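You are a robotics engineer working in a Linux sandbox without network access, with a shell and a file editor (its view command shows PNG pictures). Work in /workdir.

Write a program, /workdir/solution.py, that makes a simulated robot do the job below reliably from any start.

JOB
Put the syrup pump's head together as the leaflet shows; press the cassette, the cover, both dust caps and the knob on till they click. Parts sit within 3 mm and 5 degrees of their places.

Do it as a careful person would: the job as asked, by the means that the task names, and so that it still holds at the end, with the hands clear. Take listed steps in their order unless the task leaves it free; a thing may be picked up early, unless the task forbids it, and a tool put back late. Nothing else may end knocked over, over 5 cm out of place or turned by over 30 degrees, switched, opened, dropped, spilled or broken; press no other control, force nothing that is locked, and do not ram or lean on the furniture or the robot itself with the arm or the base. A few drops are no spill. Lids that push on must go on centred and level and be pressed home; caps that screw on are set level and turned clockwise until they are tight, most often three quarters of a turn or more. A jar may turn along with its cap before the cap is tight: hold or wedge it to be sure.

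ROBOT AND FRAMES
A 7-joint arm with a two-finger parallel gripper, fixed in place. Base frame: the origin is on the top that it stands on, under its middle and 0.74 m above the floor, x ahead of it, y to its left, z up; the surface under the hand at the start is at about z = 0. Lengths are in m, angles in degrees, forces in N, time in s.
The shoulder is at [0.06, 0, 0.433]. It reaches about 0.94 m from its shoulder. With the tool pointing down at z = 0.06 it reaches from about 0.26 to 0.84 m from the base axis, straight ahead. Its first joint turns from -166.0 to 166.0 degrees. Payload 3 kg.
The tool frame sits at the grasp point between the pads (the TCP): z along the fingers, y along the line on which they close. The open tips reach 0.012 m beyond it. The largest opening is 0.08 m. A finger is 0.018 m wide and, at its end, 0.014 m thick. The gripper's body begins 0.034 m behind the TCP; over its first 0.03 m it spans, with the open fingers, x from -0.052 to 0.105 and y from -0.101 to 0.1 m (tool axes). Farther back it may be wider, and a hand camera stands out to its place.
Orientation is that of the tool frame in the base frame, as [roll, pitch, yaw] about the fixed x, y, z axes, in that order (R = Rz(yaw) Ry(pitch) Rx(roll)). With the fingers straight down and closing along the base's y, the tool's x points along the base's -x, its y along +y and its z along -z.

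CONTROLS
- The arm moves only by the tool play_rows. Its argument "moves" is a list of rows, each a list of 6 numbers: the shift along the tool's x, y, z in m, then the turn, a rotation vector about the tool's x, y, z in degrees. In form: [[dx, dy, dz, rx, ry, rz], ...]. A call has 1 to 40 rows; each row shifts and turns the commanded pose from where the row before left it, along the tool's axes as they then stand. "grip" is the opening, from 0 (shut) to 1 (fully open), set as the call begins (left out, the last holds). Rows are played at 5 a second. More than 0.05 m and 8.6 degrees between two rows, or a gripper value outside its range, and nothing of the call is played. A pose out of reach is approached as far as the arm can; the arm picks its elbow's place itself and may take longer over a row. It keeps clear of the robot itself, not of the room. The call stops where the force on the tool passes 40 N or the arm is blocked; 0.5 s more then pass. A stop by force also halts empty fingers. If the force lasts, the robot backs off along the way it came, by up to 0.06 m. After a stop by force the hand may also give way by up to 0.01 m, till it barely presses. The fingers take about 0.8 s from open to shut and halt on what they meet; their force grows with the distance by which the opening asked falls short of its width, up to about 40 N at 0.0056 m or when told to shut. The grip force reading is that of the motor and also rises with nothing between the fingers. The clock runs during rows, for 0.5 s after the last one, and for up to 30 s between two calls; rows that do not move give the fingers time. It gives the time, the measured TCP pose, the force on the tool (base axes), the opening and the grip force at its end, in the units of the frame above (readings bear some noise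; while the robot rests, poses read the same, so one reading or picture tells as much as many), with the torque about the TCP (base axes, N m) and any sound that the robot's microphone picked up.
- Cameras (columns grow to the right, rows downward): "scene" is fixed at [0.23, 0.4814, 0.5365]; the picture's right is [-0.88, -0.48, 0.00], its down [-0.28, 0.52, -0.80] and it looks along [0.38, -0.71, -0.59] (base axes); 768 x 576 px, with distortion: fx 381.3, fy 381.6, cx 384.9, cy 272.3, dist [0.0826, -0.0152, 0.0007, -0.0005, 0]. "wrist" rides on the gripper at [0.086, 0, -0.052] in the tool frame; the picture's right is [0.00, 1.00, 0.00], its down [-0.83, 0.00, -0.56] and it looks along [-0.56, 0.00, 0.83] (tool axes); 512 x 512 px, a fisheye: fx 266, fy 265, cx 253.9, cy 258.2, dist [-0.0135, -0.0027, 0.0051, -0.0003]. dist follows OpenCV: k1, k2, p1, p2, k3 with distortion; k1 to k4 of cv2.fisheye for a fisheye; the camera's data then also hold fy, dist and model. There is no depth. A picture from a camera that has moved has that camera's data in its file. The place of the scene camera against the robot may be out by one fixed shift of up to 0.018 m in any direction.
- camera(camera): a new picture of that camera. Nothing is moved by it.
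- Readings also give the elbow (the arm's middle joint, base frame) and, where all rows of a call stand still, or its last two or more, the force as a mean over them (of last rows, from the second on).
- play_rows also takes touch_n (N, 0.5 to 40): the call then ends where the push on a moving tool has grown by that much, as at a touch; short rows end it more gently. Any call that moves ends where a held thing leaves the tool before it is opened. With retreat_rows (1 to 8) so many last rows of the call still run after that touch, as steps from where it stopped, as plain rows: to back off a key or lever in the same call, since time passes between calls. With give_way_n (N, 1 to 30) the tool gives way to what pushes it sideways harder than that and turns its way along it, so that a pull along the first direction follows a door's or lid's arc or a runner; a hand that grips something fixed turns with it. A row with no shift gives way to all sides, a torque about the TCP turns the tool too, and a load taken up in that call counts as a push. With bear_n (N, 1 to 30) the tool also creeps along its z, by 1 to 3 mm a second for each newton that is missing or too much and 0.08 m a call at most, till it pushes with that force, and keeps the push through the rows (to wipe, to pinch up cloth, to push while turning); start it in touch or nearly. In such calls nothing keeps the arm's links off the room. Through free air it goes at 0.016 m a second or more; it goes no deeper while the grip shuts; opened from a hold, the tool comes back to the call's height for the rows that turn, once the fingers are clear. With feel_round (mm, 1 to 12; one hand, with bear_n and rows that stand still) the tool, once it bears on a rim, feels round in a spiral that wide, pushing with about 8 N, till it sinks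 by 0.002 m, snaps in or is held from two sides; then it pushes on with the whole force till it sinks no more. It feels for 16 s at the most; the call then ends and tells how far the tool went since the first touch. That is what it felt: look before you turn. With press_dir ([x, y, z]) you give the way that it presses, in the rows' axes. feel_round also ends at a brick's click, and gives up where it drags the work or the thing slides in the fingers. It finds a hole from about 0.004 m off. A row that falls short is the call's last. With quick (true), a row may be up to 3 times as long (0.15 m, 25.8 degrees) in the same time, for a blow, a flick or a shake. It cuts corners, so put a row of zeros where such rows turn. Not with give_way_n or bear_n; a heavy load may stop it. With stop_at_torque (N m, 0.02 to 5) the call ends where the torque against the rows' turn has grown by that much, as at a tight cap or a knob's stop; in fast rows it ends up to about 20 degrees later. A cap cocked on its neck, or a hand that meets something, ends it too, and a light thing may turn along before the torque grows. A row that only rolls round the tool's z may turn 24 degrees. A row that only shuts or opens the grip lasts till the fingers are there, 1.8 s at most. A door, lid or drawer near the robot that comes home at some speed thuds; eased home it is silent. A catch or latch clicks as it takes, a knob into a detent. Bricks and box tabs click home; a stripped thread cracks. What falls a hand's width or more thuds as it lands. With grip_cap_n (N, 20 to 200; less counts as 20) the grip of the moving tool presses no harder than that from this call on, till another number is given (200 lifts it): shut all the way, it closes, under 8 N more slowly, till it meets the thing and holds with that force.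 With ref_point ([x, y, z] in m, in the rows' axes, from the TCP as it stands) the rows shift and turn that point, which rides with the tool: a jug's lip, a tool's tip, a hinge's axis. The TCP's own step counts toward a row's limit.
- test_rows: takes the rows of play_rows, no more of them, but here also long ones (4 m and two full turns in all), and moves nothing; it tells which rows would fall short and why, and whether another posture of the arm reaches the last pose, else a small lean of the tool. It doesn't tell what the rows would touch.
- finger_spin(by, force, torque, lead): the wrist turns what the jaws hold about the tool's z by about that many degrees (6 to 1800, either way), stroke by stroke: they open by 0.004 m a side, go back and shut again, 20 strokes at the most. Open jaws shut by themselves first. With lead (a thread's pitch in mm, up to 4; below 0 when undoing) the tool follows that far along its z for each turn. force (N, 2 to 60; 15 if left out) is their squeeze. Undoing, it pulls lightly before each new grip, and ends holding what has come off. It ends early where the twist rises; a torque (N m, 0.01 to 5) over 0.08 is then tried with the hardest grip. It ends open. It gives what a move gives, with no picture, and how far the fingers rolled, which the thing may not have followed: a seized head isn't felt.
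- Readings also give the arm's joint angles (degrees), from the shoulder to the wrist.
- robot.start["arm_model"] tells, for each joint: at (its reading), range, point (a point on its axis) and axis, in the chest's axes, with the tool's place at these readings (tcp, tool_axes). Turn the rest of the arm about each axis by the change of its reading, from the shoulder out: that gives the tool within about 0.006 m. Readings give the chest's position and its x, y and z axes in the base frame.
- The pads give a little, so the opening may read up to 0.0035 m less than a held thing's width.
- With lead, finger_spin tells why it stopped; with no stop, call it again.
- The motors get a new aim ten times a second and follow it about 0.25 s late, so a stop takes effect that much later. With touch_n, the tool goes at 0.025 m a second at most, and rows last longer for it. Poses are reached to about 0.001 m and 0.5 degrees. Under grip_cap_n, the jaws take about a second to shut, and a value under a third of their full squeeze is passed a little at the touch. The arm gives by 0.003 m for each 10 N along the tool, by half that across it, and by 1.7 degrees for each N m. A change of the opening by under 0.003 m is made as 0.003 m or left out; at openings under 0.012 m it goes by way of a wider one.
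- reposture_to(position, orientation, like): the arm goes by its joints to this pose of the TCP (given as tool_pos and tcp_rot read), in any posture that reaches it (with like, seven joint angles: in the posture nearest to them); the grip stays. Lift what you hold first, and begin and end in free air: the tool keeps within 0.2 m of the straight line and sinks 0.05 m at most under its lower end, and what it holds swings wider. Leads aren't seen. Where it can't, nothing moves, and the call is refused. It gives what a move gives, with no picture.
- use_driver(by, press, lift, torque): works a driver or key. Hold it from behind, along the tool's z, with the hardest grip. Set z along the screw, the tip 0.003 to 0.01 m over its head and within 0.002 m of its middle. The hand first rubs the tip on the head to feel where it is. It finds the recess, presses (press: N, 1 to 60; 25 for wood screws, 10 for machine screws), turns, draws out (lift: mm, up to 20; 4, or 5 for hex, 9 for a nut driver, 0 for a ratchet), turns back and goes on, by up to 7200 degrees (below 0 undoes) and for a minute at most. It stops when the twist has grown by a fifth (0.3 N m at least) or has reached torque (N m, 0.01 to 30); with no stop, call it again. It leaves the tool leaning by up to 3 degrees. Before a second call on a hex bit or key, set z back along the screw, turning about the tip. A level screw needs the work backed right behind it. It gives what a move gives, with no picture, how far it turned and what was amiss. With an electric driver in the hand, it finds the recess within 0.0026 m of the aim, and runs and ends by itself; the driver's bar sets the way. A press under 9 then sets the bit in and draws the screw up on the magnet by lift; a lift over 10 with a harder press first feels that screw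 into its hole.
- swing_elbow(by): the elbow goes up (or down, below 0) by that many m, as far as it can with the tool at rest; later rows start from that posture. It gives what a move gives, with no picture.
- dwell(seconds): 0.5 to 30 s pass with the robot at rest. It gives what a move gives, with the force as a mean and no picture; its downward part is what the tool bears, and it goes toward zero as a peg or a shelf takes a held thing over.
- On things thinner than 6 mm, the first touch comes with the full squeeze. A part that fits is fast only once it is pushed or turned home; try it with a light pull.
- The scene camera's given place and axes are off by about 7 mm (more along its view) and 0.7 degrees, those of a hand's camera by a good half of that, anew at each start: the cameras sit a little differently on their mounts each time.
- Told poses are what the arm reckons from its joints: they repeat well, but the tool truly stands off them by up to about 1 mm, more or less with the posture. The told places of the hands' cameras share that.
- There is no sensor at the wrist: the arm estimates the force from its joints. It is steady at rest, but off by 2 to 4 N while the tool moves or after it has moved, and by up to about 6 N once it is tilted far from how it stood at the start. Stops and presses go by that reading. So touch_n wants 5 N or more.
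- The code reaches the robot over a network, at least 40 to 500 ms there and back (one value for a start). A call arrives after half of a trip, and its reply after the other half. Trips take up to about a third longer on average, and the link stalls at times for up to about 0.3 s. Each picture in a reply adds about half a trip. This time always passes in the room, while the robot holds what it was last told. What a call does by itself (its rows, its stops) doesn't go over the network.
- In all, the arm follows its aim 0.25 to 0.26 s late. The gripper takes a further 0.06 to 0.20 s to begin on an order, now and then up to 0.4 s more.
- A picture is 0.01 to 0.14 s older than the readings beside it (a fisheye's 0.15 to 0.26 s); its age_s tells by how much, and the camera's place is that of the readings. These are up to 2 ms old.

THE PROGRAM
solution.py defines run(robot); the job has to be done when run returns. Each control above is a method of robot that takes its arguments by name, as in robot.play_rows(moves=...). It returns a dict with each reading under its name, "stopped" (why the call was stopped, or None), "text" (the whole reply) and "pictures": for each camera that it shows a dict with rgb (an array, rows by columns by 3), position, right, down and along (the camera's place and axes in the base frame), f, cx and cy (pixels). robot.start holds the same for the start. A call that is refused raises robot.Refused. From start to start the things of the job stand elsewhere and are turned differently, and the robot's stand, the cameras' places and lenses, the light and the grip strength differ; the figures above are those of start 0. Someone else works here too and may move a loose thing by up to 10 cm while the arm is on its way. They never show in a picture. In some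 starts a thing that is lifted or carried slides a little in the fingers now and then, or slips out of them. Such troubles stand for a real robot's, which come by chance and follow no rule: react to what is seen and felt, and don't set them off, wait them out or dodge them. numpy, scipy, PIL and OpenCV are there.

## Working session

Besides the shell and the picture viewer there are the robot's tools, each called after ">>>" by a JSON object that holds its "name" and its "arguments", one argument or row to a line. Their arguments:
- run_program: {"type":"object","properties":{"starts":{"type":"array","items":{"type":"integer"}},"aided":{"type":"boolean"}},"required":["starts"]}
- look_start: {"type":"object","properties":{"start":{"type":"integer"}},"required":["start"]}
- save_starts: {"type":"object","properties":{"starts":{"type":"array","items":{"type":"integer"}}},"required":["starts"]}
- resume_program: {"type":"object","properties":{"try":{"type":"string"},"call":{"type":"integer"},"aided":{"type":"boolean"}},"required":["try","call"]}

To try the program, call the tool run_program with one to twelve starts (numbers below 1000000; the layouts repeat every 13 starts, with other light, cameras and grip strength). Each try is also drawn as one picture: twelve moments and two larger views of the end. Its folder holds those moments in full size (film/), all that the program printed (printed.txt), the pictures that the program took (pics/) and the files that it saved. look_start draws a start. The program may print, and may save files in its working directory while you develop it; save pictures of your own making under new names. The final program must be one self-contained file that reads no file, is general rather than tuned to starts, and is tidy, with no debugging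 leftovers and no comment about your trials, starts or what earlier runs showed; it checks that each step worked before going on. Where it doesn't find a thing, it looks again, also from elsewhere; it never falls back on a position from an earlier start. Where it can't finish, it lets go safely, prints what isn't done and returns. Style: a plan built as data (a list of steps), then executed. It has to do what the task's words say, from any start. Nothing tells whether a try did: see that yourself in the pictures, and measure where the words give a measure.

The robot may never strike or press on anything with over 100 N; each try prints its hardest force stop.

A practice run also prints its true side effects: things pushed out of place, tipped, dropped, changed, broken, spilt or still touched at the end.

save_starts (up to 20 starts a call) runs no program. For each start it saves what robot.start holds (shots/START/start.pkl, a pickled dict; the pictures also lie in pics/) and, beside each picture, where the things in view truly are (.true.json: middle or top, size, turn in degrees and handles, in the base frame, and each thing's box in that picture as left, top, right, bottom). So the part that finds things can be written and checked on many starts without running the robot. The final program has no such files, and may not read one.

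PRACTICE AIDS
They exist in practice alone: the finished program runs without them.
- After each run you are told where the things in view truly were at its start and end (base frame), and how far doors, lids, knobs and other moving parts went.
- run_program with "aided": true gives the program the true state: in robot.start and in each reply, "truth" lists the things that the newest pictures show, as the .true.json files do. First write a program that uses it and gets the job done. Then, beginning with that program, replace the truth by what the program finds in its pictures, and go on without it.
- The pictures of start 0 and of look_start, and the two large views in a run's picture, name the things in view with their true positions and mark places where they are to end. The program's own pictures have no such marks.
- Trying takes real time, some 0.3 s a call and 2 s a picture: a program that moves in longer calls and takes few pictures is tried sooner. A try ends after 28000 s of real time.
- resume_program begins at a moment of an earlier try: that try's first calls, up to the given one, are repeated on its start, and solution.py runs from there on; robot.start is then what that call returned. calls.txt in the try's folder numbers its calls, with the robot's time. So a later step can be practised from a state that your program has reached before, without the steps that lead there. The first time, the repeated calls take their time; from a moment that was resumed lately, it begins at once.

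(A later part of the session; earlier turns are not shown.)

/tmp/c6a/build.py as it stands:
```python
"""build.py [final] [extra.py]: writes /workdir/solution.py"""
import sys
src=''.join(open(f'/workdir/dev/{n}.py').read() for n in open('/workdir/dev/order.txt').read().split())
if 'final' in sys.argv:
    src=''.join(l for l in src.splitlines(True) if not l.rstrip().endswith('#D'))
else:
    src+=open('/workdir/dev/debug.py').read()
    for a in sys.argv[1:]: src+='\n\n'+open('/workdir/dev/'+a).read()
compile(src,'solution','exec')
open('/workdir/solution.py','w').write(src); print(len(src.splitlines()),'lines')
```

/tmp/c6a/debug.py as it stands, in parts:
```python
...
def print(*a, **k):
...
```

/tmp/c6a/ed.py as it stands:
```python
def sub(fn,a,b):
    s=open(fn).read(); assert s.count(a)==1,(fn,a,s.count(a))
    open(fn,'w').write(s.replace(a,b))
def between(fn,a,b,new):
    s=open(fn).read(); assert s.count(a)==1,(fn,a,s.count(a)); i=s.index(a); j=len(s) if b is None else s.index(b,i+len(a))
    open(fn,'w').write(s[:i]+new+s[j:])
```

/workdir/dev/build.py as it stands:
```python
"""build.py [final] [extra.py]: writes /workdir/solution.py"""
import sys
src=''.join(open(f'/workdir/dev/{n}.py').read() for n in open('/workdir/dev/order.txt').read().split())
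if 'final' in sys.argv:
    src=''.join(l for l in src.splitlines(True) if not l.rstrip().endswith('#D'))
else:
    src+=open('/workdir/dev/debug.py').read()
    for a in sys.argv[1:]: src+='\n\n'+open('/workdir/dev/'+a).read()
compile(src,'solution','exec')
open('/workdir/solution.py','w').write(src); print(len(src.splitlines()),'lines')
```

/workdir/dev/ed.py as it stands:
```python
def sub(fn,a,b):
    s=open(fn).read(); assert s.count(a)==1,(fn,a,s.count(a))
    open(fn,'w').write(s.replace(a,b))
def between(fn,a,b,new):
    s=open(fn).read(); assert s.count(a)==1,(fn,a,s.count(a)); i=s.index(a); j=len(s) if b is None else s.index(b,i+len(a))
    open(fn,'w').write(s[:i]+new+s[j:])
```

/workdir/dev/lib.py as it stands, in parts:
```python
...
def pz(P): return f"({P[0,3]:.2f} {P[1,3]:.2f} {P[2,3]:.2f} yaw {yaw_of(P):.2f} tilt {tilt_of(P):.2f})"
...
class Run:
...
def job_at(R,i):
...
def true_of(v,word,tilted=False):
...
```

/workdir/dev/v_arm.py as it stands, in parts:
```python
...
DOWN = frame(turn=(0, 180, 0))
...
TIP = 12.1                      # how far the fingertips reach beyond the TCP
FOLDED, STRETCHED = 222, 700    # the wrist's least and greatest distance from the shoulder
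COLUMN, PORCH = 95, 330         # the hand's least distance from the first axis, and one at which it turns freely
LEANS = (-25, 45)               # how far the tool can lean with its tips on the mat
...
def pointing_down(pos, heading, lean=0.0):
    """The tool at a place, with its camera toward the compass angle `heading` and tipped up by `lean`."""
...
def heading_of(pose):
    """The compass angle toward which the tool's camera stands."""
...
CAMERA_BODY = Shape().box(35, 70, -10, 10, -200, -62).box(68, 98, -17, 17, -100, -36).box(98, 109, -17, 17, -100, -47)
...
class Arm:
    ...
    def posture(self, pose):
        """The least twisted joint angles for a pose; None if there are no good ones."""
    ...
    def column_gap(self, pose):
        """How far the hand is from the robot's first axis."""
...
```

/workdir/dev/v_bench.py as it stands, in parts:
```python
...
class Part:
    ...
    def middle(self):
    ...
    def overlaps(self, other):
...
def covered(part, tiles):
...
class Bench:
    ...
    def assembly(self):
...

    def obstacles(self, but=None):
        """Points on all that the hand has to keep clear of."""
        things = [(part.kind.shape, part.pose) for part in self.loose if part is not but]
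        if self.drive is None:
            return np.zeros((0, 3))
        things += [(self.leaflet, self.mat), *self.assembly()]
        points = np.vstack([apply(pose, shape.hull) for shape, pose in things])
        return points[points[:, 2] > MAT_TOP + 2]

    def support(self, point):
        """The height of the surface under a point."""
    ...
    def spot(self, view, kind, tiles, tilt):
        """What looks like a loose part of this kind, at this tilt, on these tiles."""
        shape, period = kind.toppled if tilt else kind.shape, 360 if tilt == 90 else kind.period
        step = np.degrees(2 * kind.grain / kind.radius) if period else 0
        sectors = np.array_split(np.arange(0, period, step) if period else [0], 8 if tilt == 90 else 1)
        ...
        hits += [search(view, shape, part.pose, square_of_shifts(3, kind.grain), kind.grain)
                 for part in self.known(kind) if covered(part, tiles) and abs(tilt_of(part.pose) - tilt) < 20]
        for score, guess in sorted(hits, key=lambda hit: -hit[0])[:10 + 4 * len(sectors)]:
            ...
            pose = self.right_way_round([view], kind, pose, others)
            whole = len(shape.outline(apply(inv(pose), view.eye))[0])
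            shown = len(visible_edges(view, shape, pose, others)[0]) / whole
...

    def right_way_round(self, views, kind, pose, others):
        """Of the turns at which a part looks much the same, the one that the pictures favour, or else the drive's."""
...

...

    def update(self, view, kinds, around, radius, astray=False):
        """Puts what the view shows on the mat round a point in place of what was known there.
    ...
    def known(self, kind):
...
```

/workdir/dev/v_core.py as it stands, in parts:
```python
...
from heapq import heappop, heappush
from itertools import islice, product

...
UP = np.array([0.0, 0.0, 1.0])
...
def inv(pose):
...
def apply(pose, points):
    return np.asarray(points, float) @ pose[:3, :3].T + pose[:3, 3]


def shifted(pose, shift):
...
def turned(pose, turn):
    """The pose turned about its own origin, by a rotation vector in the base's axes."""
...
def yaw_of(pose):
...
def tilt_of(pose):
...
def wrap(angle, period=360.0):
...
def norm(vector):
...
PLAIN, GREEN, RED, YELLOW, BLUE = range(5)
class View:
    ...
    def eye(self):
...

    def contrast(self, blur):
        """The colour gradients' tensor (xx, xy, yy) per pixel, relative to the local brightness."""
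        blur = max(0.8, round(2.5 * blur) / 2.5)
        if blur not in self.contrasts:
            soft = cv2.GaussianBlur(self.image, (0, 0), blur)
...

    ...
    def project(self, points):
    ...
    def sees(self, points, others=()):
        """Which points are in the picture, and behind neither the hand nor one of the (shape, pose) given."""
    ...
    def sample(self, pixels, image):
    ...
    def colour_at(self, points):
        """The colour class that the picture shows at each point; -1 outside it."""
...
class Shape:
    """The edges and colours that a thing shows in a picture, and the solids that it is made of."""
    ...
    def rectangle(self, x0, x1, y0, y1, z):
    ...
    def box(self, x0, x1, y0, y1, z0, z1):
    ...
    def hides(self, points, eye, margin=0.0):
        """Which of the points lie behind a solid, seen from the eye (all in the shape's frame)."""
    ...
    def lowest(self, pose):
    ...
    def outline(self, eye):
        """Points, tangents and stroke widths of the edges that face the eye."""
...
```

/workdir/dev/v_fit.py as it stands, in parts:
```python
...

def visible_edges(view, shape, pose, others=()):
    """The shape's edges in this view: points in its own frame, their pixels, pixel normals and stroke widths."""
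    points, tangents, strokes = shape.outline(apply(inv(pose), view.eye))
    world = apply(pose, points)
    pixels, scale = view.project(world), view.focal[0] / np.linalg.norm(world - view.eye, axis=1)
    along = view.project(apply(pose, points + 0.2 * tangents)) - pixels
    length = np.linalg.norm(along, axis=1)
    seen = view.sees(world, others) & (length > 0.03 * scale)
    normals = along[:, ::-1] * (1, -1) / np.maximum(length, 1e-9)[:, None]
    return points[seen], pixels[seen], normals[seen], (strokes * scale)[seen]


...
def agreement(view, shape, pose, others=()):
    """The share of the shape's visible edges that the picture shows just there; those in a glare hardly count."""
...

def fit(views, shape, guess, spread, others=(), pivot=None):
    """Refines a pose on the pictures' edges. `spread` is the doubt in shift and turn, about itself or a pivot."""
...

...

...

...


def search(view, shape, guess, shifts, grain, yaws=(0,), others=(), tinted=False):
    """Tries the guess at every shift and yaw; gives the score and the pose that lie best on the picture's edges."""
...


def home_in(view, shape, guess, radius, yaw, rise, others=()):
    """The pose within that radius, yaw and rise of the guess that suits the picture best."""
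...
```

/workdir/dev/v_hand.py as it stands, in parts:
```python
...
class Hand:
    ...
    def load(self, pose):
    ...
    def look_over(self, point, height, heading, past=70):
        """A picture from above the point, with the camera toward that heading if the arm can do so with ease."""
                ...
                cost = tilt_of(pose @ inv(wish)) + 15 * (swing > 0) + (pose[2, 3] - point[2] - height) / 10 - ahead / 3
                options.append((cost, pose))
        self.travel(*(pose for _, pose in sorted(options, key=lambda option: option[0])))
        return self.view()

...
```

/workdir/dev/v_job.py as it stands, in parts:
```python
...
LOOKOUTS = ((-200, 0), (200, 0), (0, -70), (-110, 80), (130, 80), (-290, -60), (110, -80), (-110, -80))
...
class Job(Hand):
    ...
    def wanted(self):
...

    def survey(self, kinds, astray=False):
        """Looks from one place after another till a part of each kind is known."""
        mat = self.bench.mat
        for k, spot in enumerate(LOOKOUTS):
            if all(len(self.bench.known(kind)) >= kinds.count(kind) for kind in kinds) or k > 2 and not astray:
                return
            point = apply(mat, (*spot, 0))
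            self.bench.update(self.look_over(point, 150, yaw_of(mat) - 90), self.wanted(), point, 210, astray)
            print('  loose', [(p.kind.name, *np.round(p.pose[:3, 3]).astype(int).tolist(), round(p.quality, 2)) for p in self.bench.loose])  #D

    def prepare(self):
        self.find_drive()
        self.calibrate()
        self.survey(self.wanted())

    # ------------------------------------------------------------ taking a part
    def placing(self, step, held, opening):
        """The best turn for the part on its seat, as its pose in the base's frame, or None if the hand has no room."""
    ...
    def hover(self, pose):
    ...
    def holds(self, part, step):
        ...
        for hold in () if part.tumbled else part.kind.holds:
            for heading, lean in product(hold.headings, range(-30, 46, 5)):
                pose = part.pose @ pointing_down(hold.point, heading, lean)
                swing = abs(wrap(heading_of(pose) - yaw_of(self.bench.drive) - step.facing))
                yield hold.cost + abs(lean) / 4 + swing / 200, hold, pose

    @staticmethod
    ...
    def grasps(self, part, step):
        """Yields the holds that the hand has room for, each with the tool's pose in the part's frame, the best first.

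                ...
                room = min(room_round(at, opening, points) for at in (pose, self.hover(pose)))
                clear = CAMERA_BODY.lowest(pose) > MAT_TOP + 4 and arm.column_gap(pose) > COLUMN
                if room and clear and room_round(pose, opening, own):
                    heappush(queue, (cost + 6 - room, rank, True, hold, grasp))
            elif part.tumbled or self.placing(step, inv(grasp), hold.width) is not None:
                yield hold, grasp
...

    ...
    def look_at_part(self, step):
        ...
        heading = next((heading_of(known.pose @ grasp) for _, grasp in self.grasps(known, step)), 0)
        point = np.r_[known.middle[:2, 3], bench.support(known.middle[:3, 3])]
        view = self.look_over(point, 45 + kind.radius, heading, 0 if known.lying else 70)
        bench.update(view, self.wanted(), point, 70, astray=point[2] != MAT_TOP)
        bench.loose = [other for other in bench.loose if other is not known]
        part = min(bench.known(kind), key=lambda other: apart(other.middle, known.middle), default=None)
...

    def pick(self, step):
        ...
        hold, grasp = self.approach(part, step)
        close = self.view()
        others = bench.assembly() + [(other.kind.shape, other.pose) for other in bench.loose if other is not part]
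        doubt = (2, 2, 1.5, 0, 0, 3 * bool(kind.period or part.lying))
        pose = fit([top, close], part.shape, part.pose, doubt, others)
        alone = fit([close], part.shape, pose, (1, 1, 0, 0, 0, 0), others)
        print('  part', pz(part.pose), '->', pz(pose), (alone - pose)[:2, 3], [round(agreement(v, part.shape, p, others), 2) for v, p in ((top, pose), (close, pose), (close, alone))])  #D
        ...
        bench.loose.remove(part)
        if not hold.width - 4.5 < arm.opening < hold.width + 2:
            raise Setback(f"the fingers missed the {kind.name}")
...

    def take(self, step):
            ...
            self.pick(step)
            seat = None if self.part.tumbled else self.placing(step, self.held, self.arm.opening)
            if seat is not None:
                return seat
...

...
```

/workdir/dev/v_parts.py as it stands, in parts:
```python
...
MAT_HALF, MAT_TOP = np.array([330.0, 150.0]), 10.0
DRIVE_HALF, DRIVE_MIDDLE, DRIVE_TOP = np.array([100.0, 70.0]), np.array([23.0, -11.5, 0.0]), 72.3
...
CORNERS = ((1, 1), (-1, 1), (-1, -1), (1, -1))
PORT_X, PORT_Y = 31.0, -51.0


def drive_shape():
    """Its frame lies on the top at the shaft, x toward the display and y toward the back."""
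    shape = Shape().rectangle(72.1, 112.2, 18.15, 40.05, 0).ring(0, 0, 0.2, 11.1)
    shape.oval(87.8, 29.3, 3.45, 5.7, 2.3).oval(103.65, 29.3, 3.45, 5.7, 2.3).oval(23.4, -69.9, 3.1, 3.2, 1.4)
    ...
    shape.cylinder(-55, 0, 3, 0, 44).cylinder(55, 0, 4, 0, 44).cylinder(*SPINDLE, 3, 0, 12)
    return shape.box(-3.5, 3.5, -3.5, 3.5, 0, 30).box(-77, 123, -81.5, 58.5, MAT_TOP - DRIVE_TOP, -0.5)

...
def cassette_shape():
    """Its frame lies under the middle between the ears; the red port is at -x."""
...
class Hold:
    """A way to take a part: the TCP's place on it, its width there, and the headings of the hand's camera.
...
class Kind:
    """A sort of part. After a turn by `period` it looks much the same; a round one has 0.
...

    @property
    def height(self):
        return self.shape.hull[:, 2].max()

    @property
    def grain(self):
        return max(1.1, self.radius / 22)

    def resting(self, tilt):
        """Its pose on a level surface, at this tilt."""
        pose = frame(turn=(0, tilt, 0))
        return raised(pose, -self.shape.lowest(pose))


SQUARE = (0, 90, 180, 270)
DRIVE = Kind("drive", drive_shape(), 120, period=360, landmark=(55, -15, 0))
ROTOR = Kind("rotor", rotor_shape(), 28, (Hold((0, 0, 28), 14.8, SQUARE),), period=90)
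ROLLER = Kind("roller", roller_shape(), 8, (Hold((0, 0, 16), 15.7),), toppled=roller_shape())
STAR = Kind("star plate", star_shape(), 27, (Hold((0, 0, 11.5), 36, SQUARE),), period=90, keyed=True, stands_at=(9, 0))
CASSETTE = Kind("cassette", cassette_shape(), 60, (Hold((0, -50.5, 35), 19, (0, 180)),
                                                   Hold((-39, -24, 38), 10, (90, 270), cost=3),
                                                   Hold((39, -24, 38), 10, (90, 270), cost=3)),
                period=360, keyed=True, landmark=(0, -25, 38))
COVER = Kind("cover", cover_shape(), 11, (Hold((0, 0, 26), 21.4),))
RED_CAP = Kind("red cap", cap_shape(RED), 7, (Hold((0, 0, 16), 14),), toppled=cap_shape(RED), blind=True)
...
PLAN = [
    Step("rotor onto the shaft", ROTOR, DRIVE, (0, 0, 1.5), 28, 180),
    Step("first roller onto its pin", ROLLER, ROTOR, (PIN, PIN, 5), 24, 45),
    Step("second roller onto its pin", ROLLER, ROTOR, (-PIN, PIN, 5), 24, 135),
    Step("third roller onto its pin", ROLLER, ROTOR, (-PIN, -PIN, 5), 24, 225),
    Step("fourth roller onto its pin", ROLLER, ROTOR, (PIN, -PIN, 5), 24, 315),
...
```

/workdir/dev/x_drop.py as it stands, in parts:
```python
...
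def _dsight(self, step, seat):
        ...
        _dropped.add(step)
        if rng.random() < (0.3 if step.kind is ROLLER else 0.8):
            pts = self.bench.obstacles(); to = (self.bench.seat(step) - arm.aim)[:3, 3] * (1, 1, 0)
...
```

View /workdir/m1.png

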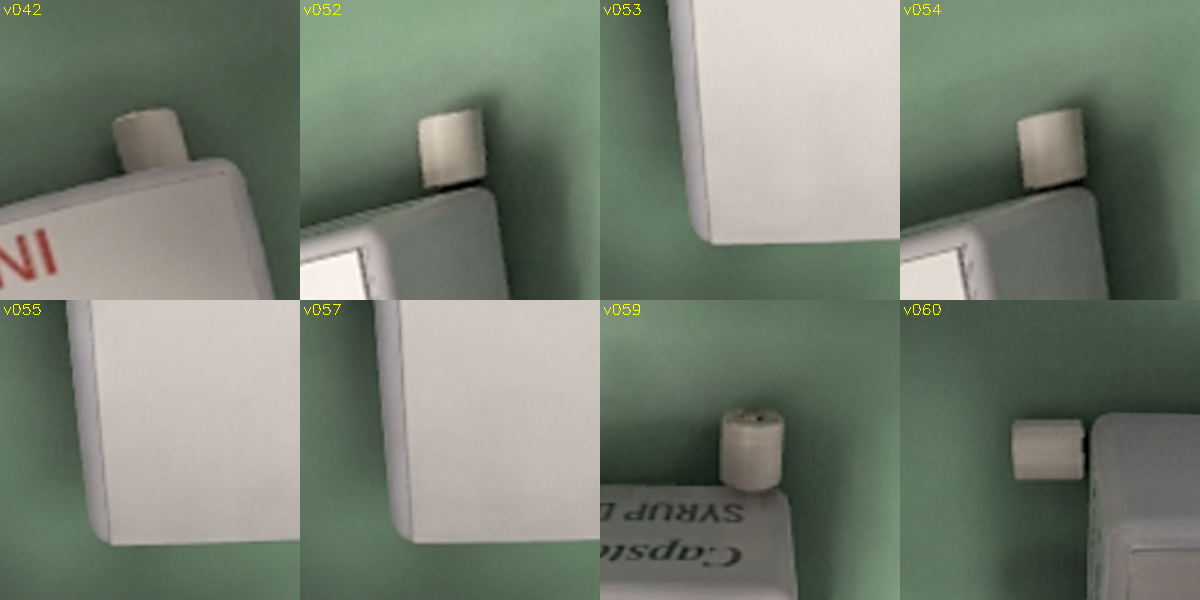

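```bash
cd /workdir/dev; cat > t.py <<'E'
from ed import *
# ---- fit
sub('v_fit.py','''def visible_edges(view, shape, pose, others=()):
    """The shape's edges in this view: points in its own frame, their pixels, pixel normals and stroke widths."""
    points, tangents, strokes = shape.outline(apply(inv(pose), view.eye))
    world = apply(pose, points)
    pixels, scale = view.project(world), view.focal[0] / np.linalg.norm(world - view.eye, axis=1)
    along = view.project(apply(pose, points + 0.2 * tangents)) - pixels
    length = np.linalg.norm(along, axis=1)
    seen = view.sees(world, others) & (length > 0.03 * scale)
    normals = along[:, ::-1] * (1, -1) / np.maximum(length, 1e-9)[:, None]
    return points[seen], pixels[seen], normals[seen], (strokes * scale)[seen]
''','''def projected(view, pose, points, tangents):
    """The pixels of edge points, their normals, and how many pixels long a millimetre of edge is there."""
    pixels = view.project(apply(pose, points))
    along = 5 * (view.project(apply(pose, points + 0.2 * tangents)) - pixels)
    length = np.maximum(np.linalg.norm(along, axis=-1), 1e-9)
    return pixels, along[..., ::-1] * (1, -1) / length[..., None], length


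def visible_edges(view, shape, pose, others=()):
    """The shape's edges in this view: points in its own frame, their pixels, pixel normals and stroke widths."""
    points, tangents, strokes = shape.outline(apply(inv(pose), view.eye))
    pixels, normals, length = projected(view, pose, points, tangents)
    world = apply(pose, points)
    scale = view.focal[0] / np.linalg.norm(world - view.eye, axis=1)
    seen = view.sees(world, others) & (length > 0.15 * scale)
    return points[seen], pixels[seen], normals[seen], (strokes * scale)[seen]
''')
sub('v_fit.py','''def fit(views,''','''def likeness(view, shape, pose, others):
    """The agreement, marked down where much of the shape is hidden."""
    shown = len(visible_edges(view, shape, pose, others)[0]) / max(1, len(shape.outline(apply(inv(pose), view.eye))[0]))
    return agreement(view, shape, pose, others) * min(1.0, shown / 0.7)


def fit(views,''')
between('v_fit.py','def search(view','def home_in','''def edge_score(view, pixels, normals, blur):
    """For each row of pixels, how well the blurred picture shows edges there that have these normals."""
    (nx, ny), (xx, xy, yy) = np.moveaxis(normals, -1, 0), np.moveaxis(view.sample(pixels, view.contrast(blur)), 2, 0)
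    across = np.sqrt(np.maximum(xx * nx * nx + 2 * xy * nx * ny + yy * ny * ny, 0))
    along = np.sqrt(np.maximum(xx * ny * ny - 2 * xy * nx * ny + yy * nx * nx, 0))
    return (np.maximum(across - along, 0) / (across + 0.025)).mean(1)


def thinned(count):
    return np.linspace(0, count - 1, min(count, 70)).astype(int)


def search(view, shape, guess, shifts, grain, yaws=(0,), others=(), tinted=False):
    """Tries the guess at every shift and yaw; gives the score and the pose that lie best on the picture's edges."""
    best = (0.0, guess)
    for yaw in yaws:
        pose, tried = turned(guess, yaw * UP), shifts
        if tinted:
            colours = view.colour_at(apply(pose, shape.spots)[None] + shifts[:, None])
            right, glare = colours == shape.tints, colours == PLAIN
            tried = shifts[((right | glare).mean(1) > 0.7) & (right.mean(1) >= 0.25)]
            if not len(tried):
                continue
        points, _, normals, _ = visible_edges(view, shape, pose, others)
        if len(points) < 20:
            continue
        pick = thinned(len(points))
        pixels = view.project(apply(pose, points[pick])[None] + tried[:, None])
        score = edge_score(view, pixels, normals[pick], view.blur_for(grain, guess[:3, 3]))
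        if score.max() > best[0]:
            best = (float(score.max()), shifted(pose, tried[score.argmax()]))
    return best


def breed(views, shape, patch, most_tilt):
    """Finds a coloured shape at any tilt, by varying the best of many random poses that put its colour on the patch."""
    dice, pick = np.random.default_rng(0), thinned(len(shape.points))
    anchor = shape.spots[shape.tints == shape.tints[0]].mean(0)
    turns = Rotation.random(60000, dice)
    turns = turns[turns.apply(UP)[:, 2] > np.cos(np.radians(most_tilt))][:12000]
    places = dice.choice(patch, len(turns))
    for grain in (4, 4, 3, 3, 2, 2, 1.5, 1.5, 1):
        poses, score = np.dstack([turns.as_matrix(), places - turns.apply(anchor)]), 0
        for view in views:
            pixels, normals, _ = projected(view, poses, shape.points[pick], shape.tangents[pick])
            score += edge_score(view, pixels, normals, view.blur_for(grain, patch[0]))
            score += (view.colour_at(apply(poses, shape.spots)) == shape.tints).mean(1) / 2
        best = np.argsort(-score)[:200].repeat(15)
        turns = Rotation.from_rotvec(dice.normal(0, grain / 35, (len(best), 3))) * turns[best]
        places = places[best] + dice.normal(0, grain / 2, (len(best), 3))
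    return score.max() / len(views), np.vstack([poses[best[0]], (0, 0, 0, 1)])


''')
sub('v_core.py','''    return np.asarray(points, float) @ pose[:3, :3].T + pose[:3, 3]
''','''    """The points as placed by a pose, or by each one of a stack of poses."""
    shift = pose[:3, 3] if pose.ndim == 2 else pose[:, None, :3, 3]
    return np.asarray(points, float) @ np.swapaxes(pose[..., :3, :3], -1, -2) + shift
''')
sub('v_core.py','''    def contrast(self, blur):''','''    def blur_for(self, grain, point):
        """The blur in pixels that suits a search in steps of `grain` near the point."""
        return max(0.8, round(1.5 * grain * self.focal[0] / norm(point - self.eye)) / 2.5)

    def contrast(self, blur):''')
sub('v_core.py','''        blur = max(0.8, round(2.5 * blur) / 2.5)
''','')
# ---- bench
sub('v_bench.py','''    @property
    def tumbled(self):
        return tilt_of(self.pose) > 45

    @property
    def lying(self):
        return 45 < tilt_of(self.pose) < 135
''','''    @property
    def rest(self):
        """Of the tilts at which its kind can rest, the nearest."""
        return 90 * round(tilt_of(self.pose) / 90) if self.kind.toppled else 0

    @property
    def tumbled(self):
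        return self.rest > 0

    @property
    def lying(self):
        return self.rest == 90

    @property
    def upright(self):
        return tilt_of(self.pose) < 3
''')
sub('v_bench.py','covered(part, tiles) and abs(tilt_of(part.pose) - tilt) < 20]','covered(part, tiles) and part.rest == tilt]')
between('v_bench.py','''            whole = len(shape.outline''','''    def right_way_round''','''            quality = likeness(view, shape, pose, others)
            if quality > 0.65:
                found.append(Part(kind, pose, quality + score - self.doubt(Part(kind, pose))))
                found[-1].dbg = (score, quality)  #D
        return [part for part in found if part.quality > 0.9]

    def doubt(self, part):
        return 0.2 * sum(dud.kind is part.kind and dud.overlaps(part) for dud in self.duds)

    def spot_askew(self, views, kind):
        """Looks for a coloured part that leans or lies on something, wherever two views agree on its colour."""
        colour, others = kind.shape.tints[0], self.things()
        points = apply(self.mat, np.mgrid[-380:380:3, -200:200:3, 0:140:3].reshape(3, -1).T)
        points = points[(sum(view.colour_at(points) == colour for view in views) > 1) & (colour != PLAIN)]
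        shown = np.array([(view.colour_at(points) == colour) & view.sees(points, others) for view in views])
        votes, found = shown.sum(0), []
        while votes.max(initial=0) > 1 and len(found) < 8:
            peak = votes.argmax()
            near = np.linalg.norm(points - points[peak], axis=1) < kind.radius + 15
            best = sorted(compress(views, shown[:, peak]), key=lambda view: norm(view.eye - points[peak]))[:3]
            patch = points[near & (votes >= 0.7 * votes[peak])]
            score, guess = breed(best, kind.shape, patch, 180 if kind.toppled else 70)
            pose = fit(best, kind.shape, guess, (3, 3, 3, 5, 5, 5), others)
            pose = self.right_way_round(best, kind, pose, others)
            quality = np.mean([likeness(view, kind.shape, pose, others) for view in best])
            print('  askew', points[peak].round(), votes[peak], len(patch), round(score, 2), round(quality, 2), pz(pose))  #D
            plausible = quality > 0.6 and kind.shape.lowest(pose) > -5
            found.append(Part(kind, pose, plausible * (quality + score - 0.4 - self.doubt(Part(kind, pose)))))
            votes[near] = 0
        self.loose += [part for part in sorted(found, key=lambda part: -part.quality)[:1] if part.quality > 0.9]

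''')
sub('v_bench.py','''    def obstacles(self, but=None):
        """Points on all that the hand has to keep clear of."""
        things = [(part.kind.shape, part.pose) for part in self.loose if part is not but]
        if self.drive is None:
            return np.zeros((0, 3))
        things += [(self.leaflet, self.mat), *self.assembly()]
        points = np.vstack([apply(pose, shape.hull) for shape, pose in things])
        return points[points[:, 2] > MAT_TOP + 2]
''','''    def things(self, but=None):
        return self.assembly() + [(part.kind.shape, part.pose) for part in self.loose if part is not but]

    def obstacles(self, but=None):
        """Points on all that the hand has to keep clear of."""
        if self.drive is None:
            return np.zeros((0, 3))
        points = np.vstack([apply(pose, shape.hull) for shape, pose in [(self.leaflet, self.mat), *self.things(but)]])
        return points[points[:, 2] > MAT_TOP + 2]

    def screens(self, point, eye):
        """Whether the drive's case stands between the point and the eye."""
        return self.drive is not None and CASE.hides(apply(inv(self.drive), [point]), apply(inv(self.drive), eye))[0]
''')
sub('v_parts.py','''def drive_shape():
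    """Its frame lies on the top at the shaft, x toward the display and y toward the back."""
    shape = Shape().rectangle(''','''CASE = Shape().box(-77, 123, -81.5, 58.5, MAT_TOP - DRIVE_TOP, -0.5)


def drive_shape():
    """Its frame lies on the top at the shaft, x toward the display and y toward the back."""
    shape = copy.deepcopy(CASE).rectangle(''')
sub('v_parts.py','PORT_X, PORT_Y = 31.0, -51.0\n\n\nCASE','PORT_X, PORT_Y = 31.0, -51.0\nCASE')
sub('v_parts.py','''    return shape.box(-3.5, 3.5, -3.5, 3.5, 0, 30).box(-77, 123, -81.5, 58.5, MAT_TOP - DRIVE_TOP, -0.5)''','''    return shape.box(-3.5, 3.5, -3.5, 3.5, 0, 30)''')
sub('v_core.py','from itertools import islice, product','from itertools import compress, islice, product')
# ---- arm / hand
sub('v_arm.py','''FOLDED, STRETCHED''','''EYE = (80, 0, -50)              # about where the camera sits on the tool
FOLDED, STRETCHED''')
sub('v_hand.py','''                options.append((cost, pose))
''','''                options.append((cost + 100 * self.bench.screens(point, apply(pose, EYE)), pose))
''')
# ---- job
between('v_job.py','    def survey(self','    def prepare','''    def survey(self, kinds, astray=False):
        """Looks from one place after another till a part of each kind is known."""
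        bench, views = self.bench, []
        for spot in LOOKOUTS if astray else LOOKOUTS[:3]:
            if all(len(bench.known(kind)) >= kinds.count(kind) for kind in kinds):
                return
            point = apply(bench.mat, (*spot, 0))
            views.append(self.look_over(point, 170 if astray else 150, yaw_of(bench.mat) - 90))
            bench.update(views[-1], self.wanted(), point, 210, astray)
            print('  loose', [(p.kind.name, *np.round(p.pose[:3, 3]).astype(int).tolist(), round(p.quality, 2)) for p in self.bench.loose])  #D
        for kind in kinds:
            if astray and not bench.known(kind):
                bench.spot_askew(views, kind)

''')
sub('v_job.py','''                clear = CAMERA_BODY.lowest(pose) > MAT_TOP + 4 and arm.column_gap(pose) > COLUMN
''','''                clear = CAMERA_BODY.lowest(pose) > MAT_TOP + 4 and arm.column_gap(pose) > COLUMN
                clear = clear and not bench.screens(part.middle[:3, 3], apply(self.hover(pose), EYE))
''')
sub('v_job.py','elif part.tumbled or self.placing(','elif not part.upright or self.placing(')
sub('v_job.py','''        point = np.r_[known.middle[:2, 3], bench.support(known.middle[:3, 3])]
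        view = self.look_over(point, 45 + kind.radius, heading, 0 if known.lying else 70)
        bench.update(view, self.wanted(), point, 70, astray=point[2] != MAT_TOP)
''','''        point = np.r_[known.middle[:2, 3], known.shape.lowest(known.pose)]
        view = self.look_over(point, 45 + kind.radius, heading, 0 if known.lying else 70)
        bench.update(view, self.wanted(), point, 70, astray=kind in bench.fallen)
''')
sub('v_job.py','''        close = self.view()
        others = bench.assembly() + [(other.kind.shape, other.pose) for other in bench.loose if other is not part]
        doubt = (2, 2, 1.5, 0, 0, 3 * bool(kind.period or part.lying))
        pose = fit([top, close], part.shape, part.pose, doubt, others)
''','''        close, others = self.view(), bench.things(but=part)
        tilt = 2 * (abs(tilt_of(part.pose) - part.rest) > 0.1 or kind in bench.fallen and kind.period > 0)
        pose = fit([top, close], part.shape, part.pose, (2, 2, 1.5, tilt, tilt, 3 * bool(kind.period or part.lying)), others)
''')
sub('v_job.py','''        if not hold.width - 4.5 < arm.opening < hold.width + 2:''','''        if not 0.7 * hold.width < arm.opening < hold.width + 2:''')
sub('v_job.py','''            seat = None if self.part.tumbled else self.placing(step, self.held, self.arm.opening)
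''','''            firm = self.part.upright and self.arm.opening > self.hold.width - 4.5
            seat = self.placing(step, self.held, self.arm.opening) if firm else None
''')
E
python3 t.py; cat > t.py <<'E'
from lib import *
import time
for run,kind,word in (('031_start118',CASSETTE,'cassette'),('031_start123',CASSETTE,'cassette'),('031_start125',CASSETTE,'cassette'),('029_start116',ROTOR,'rotor')):
    R=Run('/workdir/runs/'+run)
    idx=[i for i in range(len(R)) if R[i].fisheye and true_of(R[i],word,True) and not pickle.load(open(R.f[i],'rb'))['state']['part']]
    i0=idx[0]; views=[R[i] for i in range(i0+4,i0+12)]
    j=job_at(R,i0+11); print(run,i0,true_of(R[i0],word,True)); t=time.time()
    j.bench.spot_askew(views,kind); print(time.time()-t)
    p=j.bench.known(kind)[0]; print(pz(p.pose),p.quality)
    step=next(s for s in PLAN if s.kind is kind)
    for h,g in islice(j.grasps(p,step),4):
        at=p.pose@g; print('   ',h.point,pz(g@DOWN),pz(at@DOWN),j.arm.posture(at) is not None, j.arm.posture(j.hover(at)))
E
python3 t.py
```

```text
031_start118 85 {'name': 'tube cassette', 'centre': [0.335, -0.079, 0.07], 'size': [0.128, 0.104, 0.05], 'yaw': -153.0, 'tilt': 49, 'foot_top_z': [-0.004, 0.145]}
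  askew [521. -22.  73.] 4 2 0.64 0.0 (495.03 -11.24 0.39 yaw -167.18 tilt 58.89)
  askew [335. -35.  88.] 3 2 0.94 0.78 (355.47 -86.46 56.29 yaw -161.33 tilt 49.00)
  askew [299.  57.  28.] 3 32 0.54 0.08 (328.46 85.68 -39.53 yaw -2.07 tilt 29.31)
  askew [  94. -199.   43.] 2 3 0.71 0.76 (145.28 -175.06 -19.48 yaw -73.65 tilt 46.24)
9.508528470993042
(355.47 -86.46 56.29 yaw -161.33 tilt 49.00) 1.3195373186021508
    (39, -24, 38) (39.00 -24.00 38.00 yaw -90.00 tilt 5.00) (297.49 -76.27 47.57 yaw 106.49 tilt 50.75) False None
    (39, -24, 38) (39.00 -24.00 38.00 yaw -90.00 tilt 0.00) (297.49 -76.27 47.57 yaw 108.67 tilt 49.00) False None
    (39, -24, 38) (39.00 -24.00 38.00 yaw 90.00 tilt 5.00) (297.49 -76.27 47.57 yaw -73.51 tilt 50.75) False None
    (39, -24, 38) (39.00 -24.00 38.00 yaw 90.00 tilt 0.00) (297.49 -76.27 47.57 yaw -71.33 tilt 49.00) False None
031_start123 93 {'name': 'tube cassette', 'centre': [0.19, -0.348, 0.076], 'size': [0.128, 0.104, 0.05], 'yaw': 139.0, 'tilt': 53, 'foot_top_z': [0.01, 0.143]}
  askew [ 377. -413.   73.] 4 2 0.65 0.0 (367.25 -384.05 -8.87 yaw 146.43 tilt 58.16)
  askew [ -58. -254.   37.] 4 17 0.61 0.7 (-93.08 -239.79 -52.22 yaw 141.06 tilt 45.58)
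  askew [ 230. -315.  106.] 3 13 1.02 0.78 (200.69 -366.92 61.09 yaw 139.08 tilt 52.93)
  askew [ 279. -196.   28.] 3 28 0.55 0.07 (322.13 -190.77 -32.67 yaw -42.83 tilt 20.96)
9.568686485290527
(200.69 -366.92 61.09 yaw 139.08 tilt 52.93) 1.3926297844752265
    (0, -50.5, 35) (-0.00 -50.50 35.00 yaw -180.00 tilt 5.00) (212.66 -310.47 82.20 yaw -40.92 tilt 57.93) False [-119.22   38.64   29.19  166.16  -19.14  -25.39  -29.73]
    (0, -50.5, 35) (-0.00 -50.50 35.00 yaw -180.00 tilt 0.00) (212.66 -310.47 82.20 yaw -40.92 tilt 52.93) False [-116.24   36.64   28.08  166.19  -18.74  -24.56  -28.83]
    (39, -24, 38) (39.00 -24.00 38.00 yaw -90.00 tilt 0.00) (175.73 -313.52 52.89 yaw 49.08 tilt 52.93) False [-130.88   47.6    29.9   164.    -16.58  -25.93 -136.05]
    (39, -24, 38) (39.00 -24.00 38.00 yaw 90.00 tilt 0.00) (175.73 -313.52 52.89 yaw -130.92 tilt 52.93) False [-130.85   47.59   29.89  164.01  -16.59  -25.95   43.99]
031_start125 69 {'name': 'tube cassette', 'centre': [0.34, -0.097, 0.075], 'size': [0.128, 0.104, 0.05], 'yaw': -177.0, 'tilt': 50, 'foot_top_z': [0.008, 0.142]}
  askew [352. -47. 106.] 3 18 0.99 0.72 (360.01 -105.23 59.42 yaw -178.46 tilt 50.14)
  askew [305.  73.  22.] 3 38 0.54 0.06 (323.83 100.43 -42.66 yaw 1.06 tilt 26.03)
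  askew [532. -13.  79.] 2 7 0.53 0.06 (491.30 47.63 96.62 yaw 66.97 tilt 74.60)
7.119340658187866
(360.01 -105.23 59.42 yaw -178.46 tilt 50.14) 1.311396552201114
    (0, -50.5, 35) (0.00 -50.50 35.00 yaw 0.00 tilt 5.00) (332.52 -54.40 80.29 yaw -178.37 tilt 55.14) False None
    (0, -50.5, 35) (0.00 -50.50 35.00 yaw -180.00 tilt 5.00) (332.52 -54.40 80.29 yaw 1.63 tilt 55.14) False None
    (0, -50.5, 35) (0.00 -50.50 35.00 yaw 0.00 tilt 10.00) (332.52 -54.40 80.29 yaw -178.27 tilt 60.14) False None
    (0, -50.5, 35) (0.00 -50.50 35.00 yaw 0.00 tilt 0.00) (332.52 -54.40 80.29 yaw -178.46 tilt 50.14) False None
029_start116 15 {'name': 'pump rotor', 'centre': [0.709, -0.158, 0.036], 'size': [0.056, 0.056, 0.034], 'yaw': 121.0, 'tilt': 22, 'foot_top_z': [0.006, 0.066]}
  askew [ 728. -174.   10.] 6 613 0.95 0.87 (707.69 -150.26 20.64 yaw -151.49 tilt 22.81)
  askew [ 695. -144.   16.] 6 671 0.94 0.86 (707.68 -150.25 20.65 yaw -151.47 tilt 22.83)
  askew [ 713. -162.   52.] 4 155 0.62 0.31 (699.48 -140.36 47.13 yaw 175.56 tilt 74.75)
  askew [ 698. -120.   52.] 4 125 0.66 0.34 (695.50 -131.36 37.31 yaw 169.40 tilt 58.79)
  askew [ 677. -114.   91.] 2 144 0.49 0.26 (673.36 -107.12 61.55 yaw -150.48 tilt 44.90)
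  askew [ 659. -135.   40.] 2 51 0.72 0.31 (669.21 -119.34 46.87 yaw -167.23 tilt 37.03)
  askew [644. -87.  85.] 2 3 0.6 0.34 (652.97 -93.09 75.93 yaw 143.06 tilt 43.03)
  askew [209.   6.  61.] 2 211 0.53 0.36 (192.60 -3.23 32.56 yaw -144.52 tilt 51.38)
15.462127208709717
(707.69 -150.26 20.64 yaw -151.49 tilt 22.81) 1.4201404412289018
    (0, 0, 28) (-0.00 0.00 28.00 yaw -90.00 tilt 20.00) (708.23 -161.11 46.45 yaw 116.79 tilt 9.70) True [ -22.01   52.07    7.47   99.9     3.78   21.92 -137.94]
    (0, 0, 28) (-0.00 0.00 28.00 yaw 90.00 tilt 20.00) (708.23 -161.11 46.45 yaw -63.21 tilt 9.70) True [-22.    52.06   7.47  99.92   3.78  21.91  42.08]
```

```bash
cd /workdir/dev; cat > t2.py <<'E'
from ed import *
sub('v_job.py','yield hold.cost + abs(lean) / 4 + swing / 200, hold, pose','yield hold.cost + tilt_of(pose @ DOWN) / 4 + swing / 200, hold, pose')
E
python3 t2.py; python3 t.py | grep -v askew
```

```text
031_start118 85 {'name': 'tube cassette', 'centre': [0.335, -0.079, 0.07], 'size': [0.128, 0.104, 0.05], 'yaw': -153.0, 'tilt': 49, 'foot_top_z': [-0.004, 0.145]}
10.916629552841187
(355.47 -86.46 56.29 yaw -161.33 tilt 49.00) 1.3195373186021508
    (39, -24, 38) (39.00 -24.00 38.00 yaw -90.00 tilt 15.00) (297.49 -76.27 47.57 yaw 102.03 tilt 55.11) False None
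    (39, -24, 38) (39.00 -24.00 38.00 yaw 90.00 tilt 15.00) (297.49 -76.27 47.57 yaw -77.97 tilt 55.11) False None
    (39, -24, 38) (39.00 -24.00 38.00 yaw -90.00 tilt 10.00) (297.49 -76.27 47.57 yaw 104.28 tilt 52.79) False None
    (39, -24, 38) (39.00 -24.00 38.00 yaw 90.00 tilt 10.00) (297.49 -76.27 47.57 yaw -75.72 tilt 52.79) False None
031_start123 93 {'name': 'tube cassette', 'centre': [0.19, -0.348, 0.076], 'size': [0.128, 0.104, 0.05], 'yaw': 139.0, 'tilt': 53, 'foot_top_z': [0.01, 0.143]}
10.854750156402588
(200.69 -366.92 61.09 yaw 139.08 tilt 52.93) 1.3926297844752265
    (0, -50.5, 35) (-0.00 -50.50 35.00 yaw -180.00 tilt 40.00) (212.66 -310.47 82.20 yaw -40.92 tilt 12.93) True [-79.07  25.42   8.82 165.95  -7.16 -21.43 -23.54]
    (0, -50.5, 35) (-0.00 -50.50 35.00 yaw -180.00 tilt 35.00) (212.66 -310.47 82.20 yaw -40.92 tilt 17.93) False [-84.54  26.38  11.78 166.17  -9.74 -22.48 -23.84]
    (0, -50.5, 35) (-0.00 -50.50 35.00 yaw -180.00 tilt 30.00) (212.66 -310.47 82.20 yaw -40.92 tilt 22.93) False [-89.76  27.54  14.51 166.33 -12.08 -23.43 -24.24]
    (0, -50.5, 35) (-0.00 -50.50 35.00 yaw -180.00 tilt 25.00) (212.66 -310.47 82.20 yaw -40.92 tilt 27.93) False [-95.39  28.36  17.83 166.21 -13.82 -22.48 -24.71]
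031_start125 69 {'name': 'tube cassette', 'centre': [0.34, -0.097, 0.075], 'size': [0.128, 0.104, 0.05], 'yaw': -177.0, 'tilt': 50, 'foot_top_z': [0.008, 0.142]}
8.742156505584717
(360.01 -105.23 59.42 yaw -178.46 tilt 50.14) 1.311396552201114
    (0, -50.5, 35) (0.00 -50.50 35.00 yaw -180.00 tilt 40.00) (332.52 -54.40 80.29 yaw 0.86 tilt 10.28) False [-12.69  19.06   0.88 172.01  -0.49 -10.33 -12.18]
    (0, -50.5, 35) (0.00 -50.50 35.00 yaw -180.00 tilt 35.00) (332.52 -54.40 80.29 yaw 0.94 tilt 15.22) False [-16.66  19.19   3.29 172.21  -1.86 -10.47 -12.43]
    (0, -50.5, 35) (0.00 -50.50 35.00 yaw 0.00 tilt 5.00) (332.52 -54.40 80.29 yaw -178.37 tilt 55.14) False None
    (0, -50.5, 35) (0.00 -50.50 35.00 yaw -180.00 tilt 5.00) (332.52 -54.40 80.29 yaw 1.63 tilt 55.14) False None
029_start116 15 {'name': 'pump rotor', 'centre': [0.709, -0.158, 0.036], 'size': [0.056, 0.056, 0.034], 'yaw': 121.0, 'tilt': 22, 'foot_top_z': [0.006, 0.066]}
15.100420713424683
(707.69 -150.26 20.64 yaw -151.49 tilt 22.81) 1.4201404412289018
    (0, 0, 28) (-0.00 0.00 28.00 yaw -90.00 tilt 20.00) (708.23 -161.11 46.45 yaw 116.79 tilt 9.70) True [ -22.01   52.07    7.47   99.9     3.78   21.92 -137.94]
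    (0, 0, 28) (-0.00 0.00 28.00 yaw 90.00 tilt 20.00) (708.23 -161.11 46.45 yaw -63.21 tilt 9.70) True [-22.    52.06   7.47  99.92   3.78  21.91  42.08]
```

```bash
cd /workdir/dev; cat > t2.py <<'E'
from ed import *
sub('v_job.py','''            for heading, lean in product(hold.headings, range(-30, 46, 5)):
                pose = part.pose @ pointing_down(hold.point, heading, lean)
                swing = abs(wrap(heading_of(pose) - yaw_of(self.bench.drive) - step.facing))
                yield hold.cost + tilt_of(pose @ DOWN) / 4 + swing / 200, hold, pose
''','''            for heading, lean in product(hold.headings, range(-30, 66, 5)):
                pose = part.pose @ pointing_down(hold.point, heading, lean)
                swing = abs(wrap(heading_of(pose) - yaw_of(self.bench.drive) - step.facing))
                if tilt_of(pose @ DOWN) < LEANS[1] + 1:
                    yield hold.cost + tilt_of(pose @ DOWN) / 4 + swing / 200, hold, pose
''')
between('v_parts.py','CASSETTE = Kind(','COVER = Kind','''CASSETTE_HOLDS = (Hold((0, -50.5, 35), 19, (0, 180)),
                  *(Hold((x, -24, 38), 10, (90, 270), cost=3) for x in (-39, 39)),
                  *(Hold((x, 0, 32), 17.4, (0, 180), cost=6) for x in (-61, 61)))
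CASSETTE = Kind("cassette", cassette_shape(), 60, CASSETTE_HOLDS, period=360, keyed=True, landmark=(0, -25, 38))
''')
E
python3 t2.py; sed -i 's/islice(j.grasps(p,step),4)/islice(j.grasps(p,step),7)/' t.py; python3 t.py | grep -v askew | cut -c1-190
```

```text
031_start118 85 {'name': 'tube cassette', 'centre': [0.335, -0.079, 0.07], 'size': [0.128, 0.104, 0.05], 'yaw': -153.0, 'tilt': 49, 'foot_top_z': [-0.004, 0.145]}
9.56228518486023
(355.47 -86.46 56.29 yaw -161.33 tilt 49.00) 1.3195373186021508
    (-61, 0, 32) (-61.00 0.00 32.00 yaw -180.00 tilt 40.00) (369.20 -67.14 120.97 yaw 13.49 tilt 15.66) True [ 33.33  14.87 -30.9  172.01  19.25 -10.34 -29.38]
    (-61, 0, 32) (-61.00 0.00 32.00 yaw -180.00 tilt 45.00) (369.20 -67.14 120.97 yaw 12.88 tilt 14.01) True [ 41.68  16.81 -36.84 171.63  20.17  -9.9  -26.49]
    (-61, 0, 32) (-61.00 0.00 32.00 yaw -180.00 tilt 50.00) (369.20 -67.14 120.97 yaw 12.28 tilt 14.00) True [ 53.89  18.12 -50.18 169.6   10.95  -0.76 -18.14]
    (-61, 0, 32) (-61.00 0.00 32.00 yaw -180.00 tilt 55.00) (369.20 -67.14 120.97 yaw 11.67 tilt 15.65) True [ 56.41  18.12 -55.01 166.89  -0.31   7.54  -9.23]
    (-61, 0, 32) (-61.00 0.00 32.00 yaw -180.00 tilt 60.00) (369.20 -67.14 120.97 yaw 11.07 tilt 18.52) True [  6.91  10.14 -16.24 160.97 -42.68  21.52  21.2 ]
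    (-61, 0, 32) (-61.00 0.00 32.00 yaw -180.00 tilt 65.00) (369.20 -67.14 120.97 yaw 10.45 tilt 22.13) True [  6.94  11.27 -13.66 158.34 -35.25  27.83  16.56]
    (-61, 0, 32) (-61.00 0.00 32.00 yaw -180.00 tilt 35.00) (369.20 -67.14 120.97 yaw 14.10 tilt 18.53) False [ 25.92  12.97 -26.74 172.06  15.71  -8.63 -30.4 ]
031_start123 93 {'name': 'tube cassette', 'centre': [0.19, -0.348, 0.076], 'size': [0.128, 0.104, 0.05], 'yaw': 139.0, 'tilt': 53, 'foot_top_z': [0.01, 0.143]}
10.367409467697144
(200.69 -366.92 61.09 yaw 139.08 tilt 52.93) 1.3926297844752265
    (0, -50.5, 35) (-0.00 -50.50 35.00 yaw -180.00 tilt 40.00) (212.66 -310.47 82.20 yaw -40.92 tilt 12.93) True [-79.07  25.42   8.82 165.95  -7.16 -21.43 -23.54]
    (-61, 0, 32) (-61.00 -0.00 32.00 yaw -180.00 tilt 55.00) (209.18 -374.28 129.05 yaw -40.92 tilt 2.07) True [-66.18  14.17  -1.89 153.11  -1.89  14.59 -25.26]
    (-61, 0, 32) (-61.00 -0.00 32.00 yaw -180.00 tilt 50.00) (209.18 -374.28 129.05 yaw -40.92 tilt 2.93) True [-72.82  14.03   4.28 155.98   2.49   7.46 -30.22]
    (-61, 0, 32) (-61.00 -0.00 32.00 yaw -180.00 tilt 60.00) (209.18 -374.28 129.05 yaw -40.92 tilt 7.07) True [-63.34  14.89  -4.18 149.92  -5.61  21.67 -21.18]
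    (-61, 0, 32) (-61.00 -0.00 32.00 yaw -180.00 tilt 45.00) (209.18 -374.28 129.05 yaw -40.92 tilt 7.93) True [-85.85  14.96  15.47 158.54   1.61   0.16 -31.79]
    (-61, 0, 32) (-61.00 -0.00 32.00 yaw -180.00 tilt 65.00) (209.18 -374.28 129.05 yaw -40.92 tilt 12.07) True [-61.73  16.09  -5.   146.49  -7.99  28.63 -18.34]
    (-61, 0, 32) (-61.00 -0.00 32.00 yaw -180.00 tilt 40.00) (209.18 -374.28 129.05 yaw -40.92 tilt 12.93) True [-96.73  17.07  22.47 160.67  -6.93  -7.22 -27.86]
031_start125 69 {'name': 'tube cassette', 'centre': [0.34, -0.097, 0.075], 'size': [0.128, 0.104, 0.05], 'yaw': -177.0, 'tilt': 50, 'foot_top_z': [0.008, 0.142]}
7.72385048866272
(360.01 -105.23 59.42 yaw -178.46 tilt 50.14) 1.311396552201114
    (-61, 0, 32) (-61.00 -0.00 32.00 yaw -180.00 tilt 50.00) (374.54 -102.96 126.72 yaw 0.71 tilt 1.78) True [ -8.81   8.65  -9.04 167.01  -4.14   3.79 -14.3 ]
    (-61, 0, 32) (-61.00 -0.00 32.00 yaw -180.00 tilt 45.00) (374.54 -102.96 126.72 yaw 0.78 tilt 5.42) True [-17.87   9.46  -0.19 169.67   0.06  -4.55 -18.88]
    (-61, 0, 32) (-61.00 -0.00 32.00 yaw -180.00 tilt 55.00) (374.54 -102.96 126.72 yaw 0.63 tilt 5.19) True [-10.36   8.54  -7.91 163.9  -10.11  11.87  -8.87]
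    (0, -50.5, 35) (0.00 -50.50 35.00 yaw -180.00 tilt 40.00) (332.52 -54.40 80.29 yaw 0.86 tilt 10.28) False [-12.69  19.06   0.88 172.01  -0.49 -10.33 -12.18]
    (-61, 0, 32) (-61.00 -0.00 32.00 yaw -180.00 tilt 40.00) (374.54 -102.96 126.72 yaw 0.86 tilt 10.28) True [-25.95  11.42   5.01 171.85  -4.83 -13.33 -17.17]
    (-61, 0, 32) (-61.00 -0.00 32.00 yaw -180.00 tilt 60.00) (374.54 -102.96 126.72 yaw 0.55 tilt 10.04) True [-11.47   9.15  -6.02 160.6  -11.36  19.51  -7.01]
    (-61, 0, 32) (-61.00 -0.00 32.00 yaw -180.00 tilt 65.00) (374.54 -102.96 126.72 yaw 0.47 tilt 14.98) True [-11.38  10.39  -5.09 157.12 -11.35  26.73  -6.18]
029_start116 15 {'name': 'pump rotor', 'centre': [0.709, -0.158, 0.036], 'size': [0.056, 0.056, 0.034], 'yaw': 121.0, 'tilt': 22, 'foot_top_z': [0.006, 0.066]}
15.2459876537323
(707.69 -150.26 20.64 yaw -151.49 tilt 22.81) 1.4201404412289018
    (0, 0, 28) (-0.00 0.00 28.00 yaw -90.00 tilt 20.00) (708.23 -161.11 46.45 yaw 116.79 tilt 9.70) True [ -22.01   52.07    7.47   99.9     3.78   21.92 -137.94]
    (0, 0, 28) (-0.00 0.00 28.00 yaw 90.00 tilt 20.00) (708.23 -161.11 46.45 yaw -63.21 tilt 9.70) True [-22.    52.06   7.47  99.92   3.78  21.91  42.08]
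```

```bash
cd /workdir/dev; sed -i 's/(0.3 if step.kind is ROLLER else 0.8)/{ROLLER: 0.1, ROTOR: 0.5, STAR: 0.7}.get(step.kind, 0.95)/' x_drop.py; python3 build.py x_drop.py
```

```text
1888 lines
```

>>> {"name": "run_program", "arguments": {
  "starts": [125],
  "aided": true
}}

```text
start 125: the program ran to its end; ended at 818 s after 443 calls; force stops 1, the hardest at 40 N; side effects: none; picture: runs/032_start125/film.png
truly, at the start (base frame, m): pump drive middle [0.469, -0.069, 0.063], turned 179.0 degrees; pump rotor middle [0.644, -0.072, 0.027], turned 179.0 degrees; pump roller middle [0.742, 0.035, 0.019], turned 89.0 degrees; pump roller middle [0.687, 0.037, 0.019], turned 89.0 degrees; pump roller middle [0.632, 0.038, 0.019], turned 89.0 degrees; pump roller middle [0.577, 0.039, 0.019], turned 89.0 degrees; star plate middle [0.739, -0.075, 0.021], turned 179.0 degrees; tube cassette middle [0.264, -0.066, 0.035], turned 179.0 degrees; clear pump cover middle [0.207, 0.072, 0.023], turned 89.0 degrees; red dust cap middle [0.297, 0.07, 0.019], turned 89.0 degrees; yellow dust cap middle [0.352, 0.069, 0.019], turned 89.0 degrees; speed knob middle [0.432, 0.067, 0.019], turned 89.0 degrees; green parts board middle [0.471, -0.009, 0.01], turned 179.0 degrees
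truly, at the end (base frame, m): pump drive middle [0.469, -0.069, 0.063], turned 179.0 degrees; pump rotor middle [0.492, -0.081, 0.091], turned 179.0 degrees; pump roller middle [0.506, -0.096, 0.088], turned 87.0 degrees; pump roller middle [0.506, -0.067, 0.088], turned -45.0 degrees; pump roller middle [0.478, -0.067, 0.088], turned -43.0 degrees; star plate middle [0.492, -0.081, 0.099], turned 180.0 degrees; tube cassette middle [0.491, -0.073, 0.097], turned 179.0 degrees; clear pump cover middle [0.295, 0.031, 0.029], turned 89.0 degrees; red dust cap middle [0.298, 0.072, 0.02], turned 89.0 degrees; yellow dust cap middle [0.352, 0.069, 0.019], turned 89.0 degrees; speed knob middle [0.432, 0.067, 0.019], turned 89.0 degrees; green parts board middle [0.471, -0.009, 0.01], turned 179.0 degrees
DROP rotor f 0.12 at
rotor onto the shaft: the rotor slipped out of the fingers
first roller onto its pin: the roller is not where it was
DROP cassette f 0.47 at
cassette onto the posts: the cassette slipped out of the fingers
DROP cover f 0.28 at
cover onto the cassette: the cover slipped out of the fingers
cover onto the cassette: the cover is not where it was
cover onto the cassette: the cover is not where it was
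cover onto the cassette: the cover is not where it was
cover onto the cassette: the cover is not where it was
cover onto the cassette: no cover is to be seen
QUIT
QUIT no cover is to be seen
```

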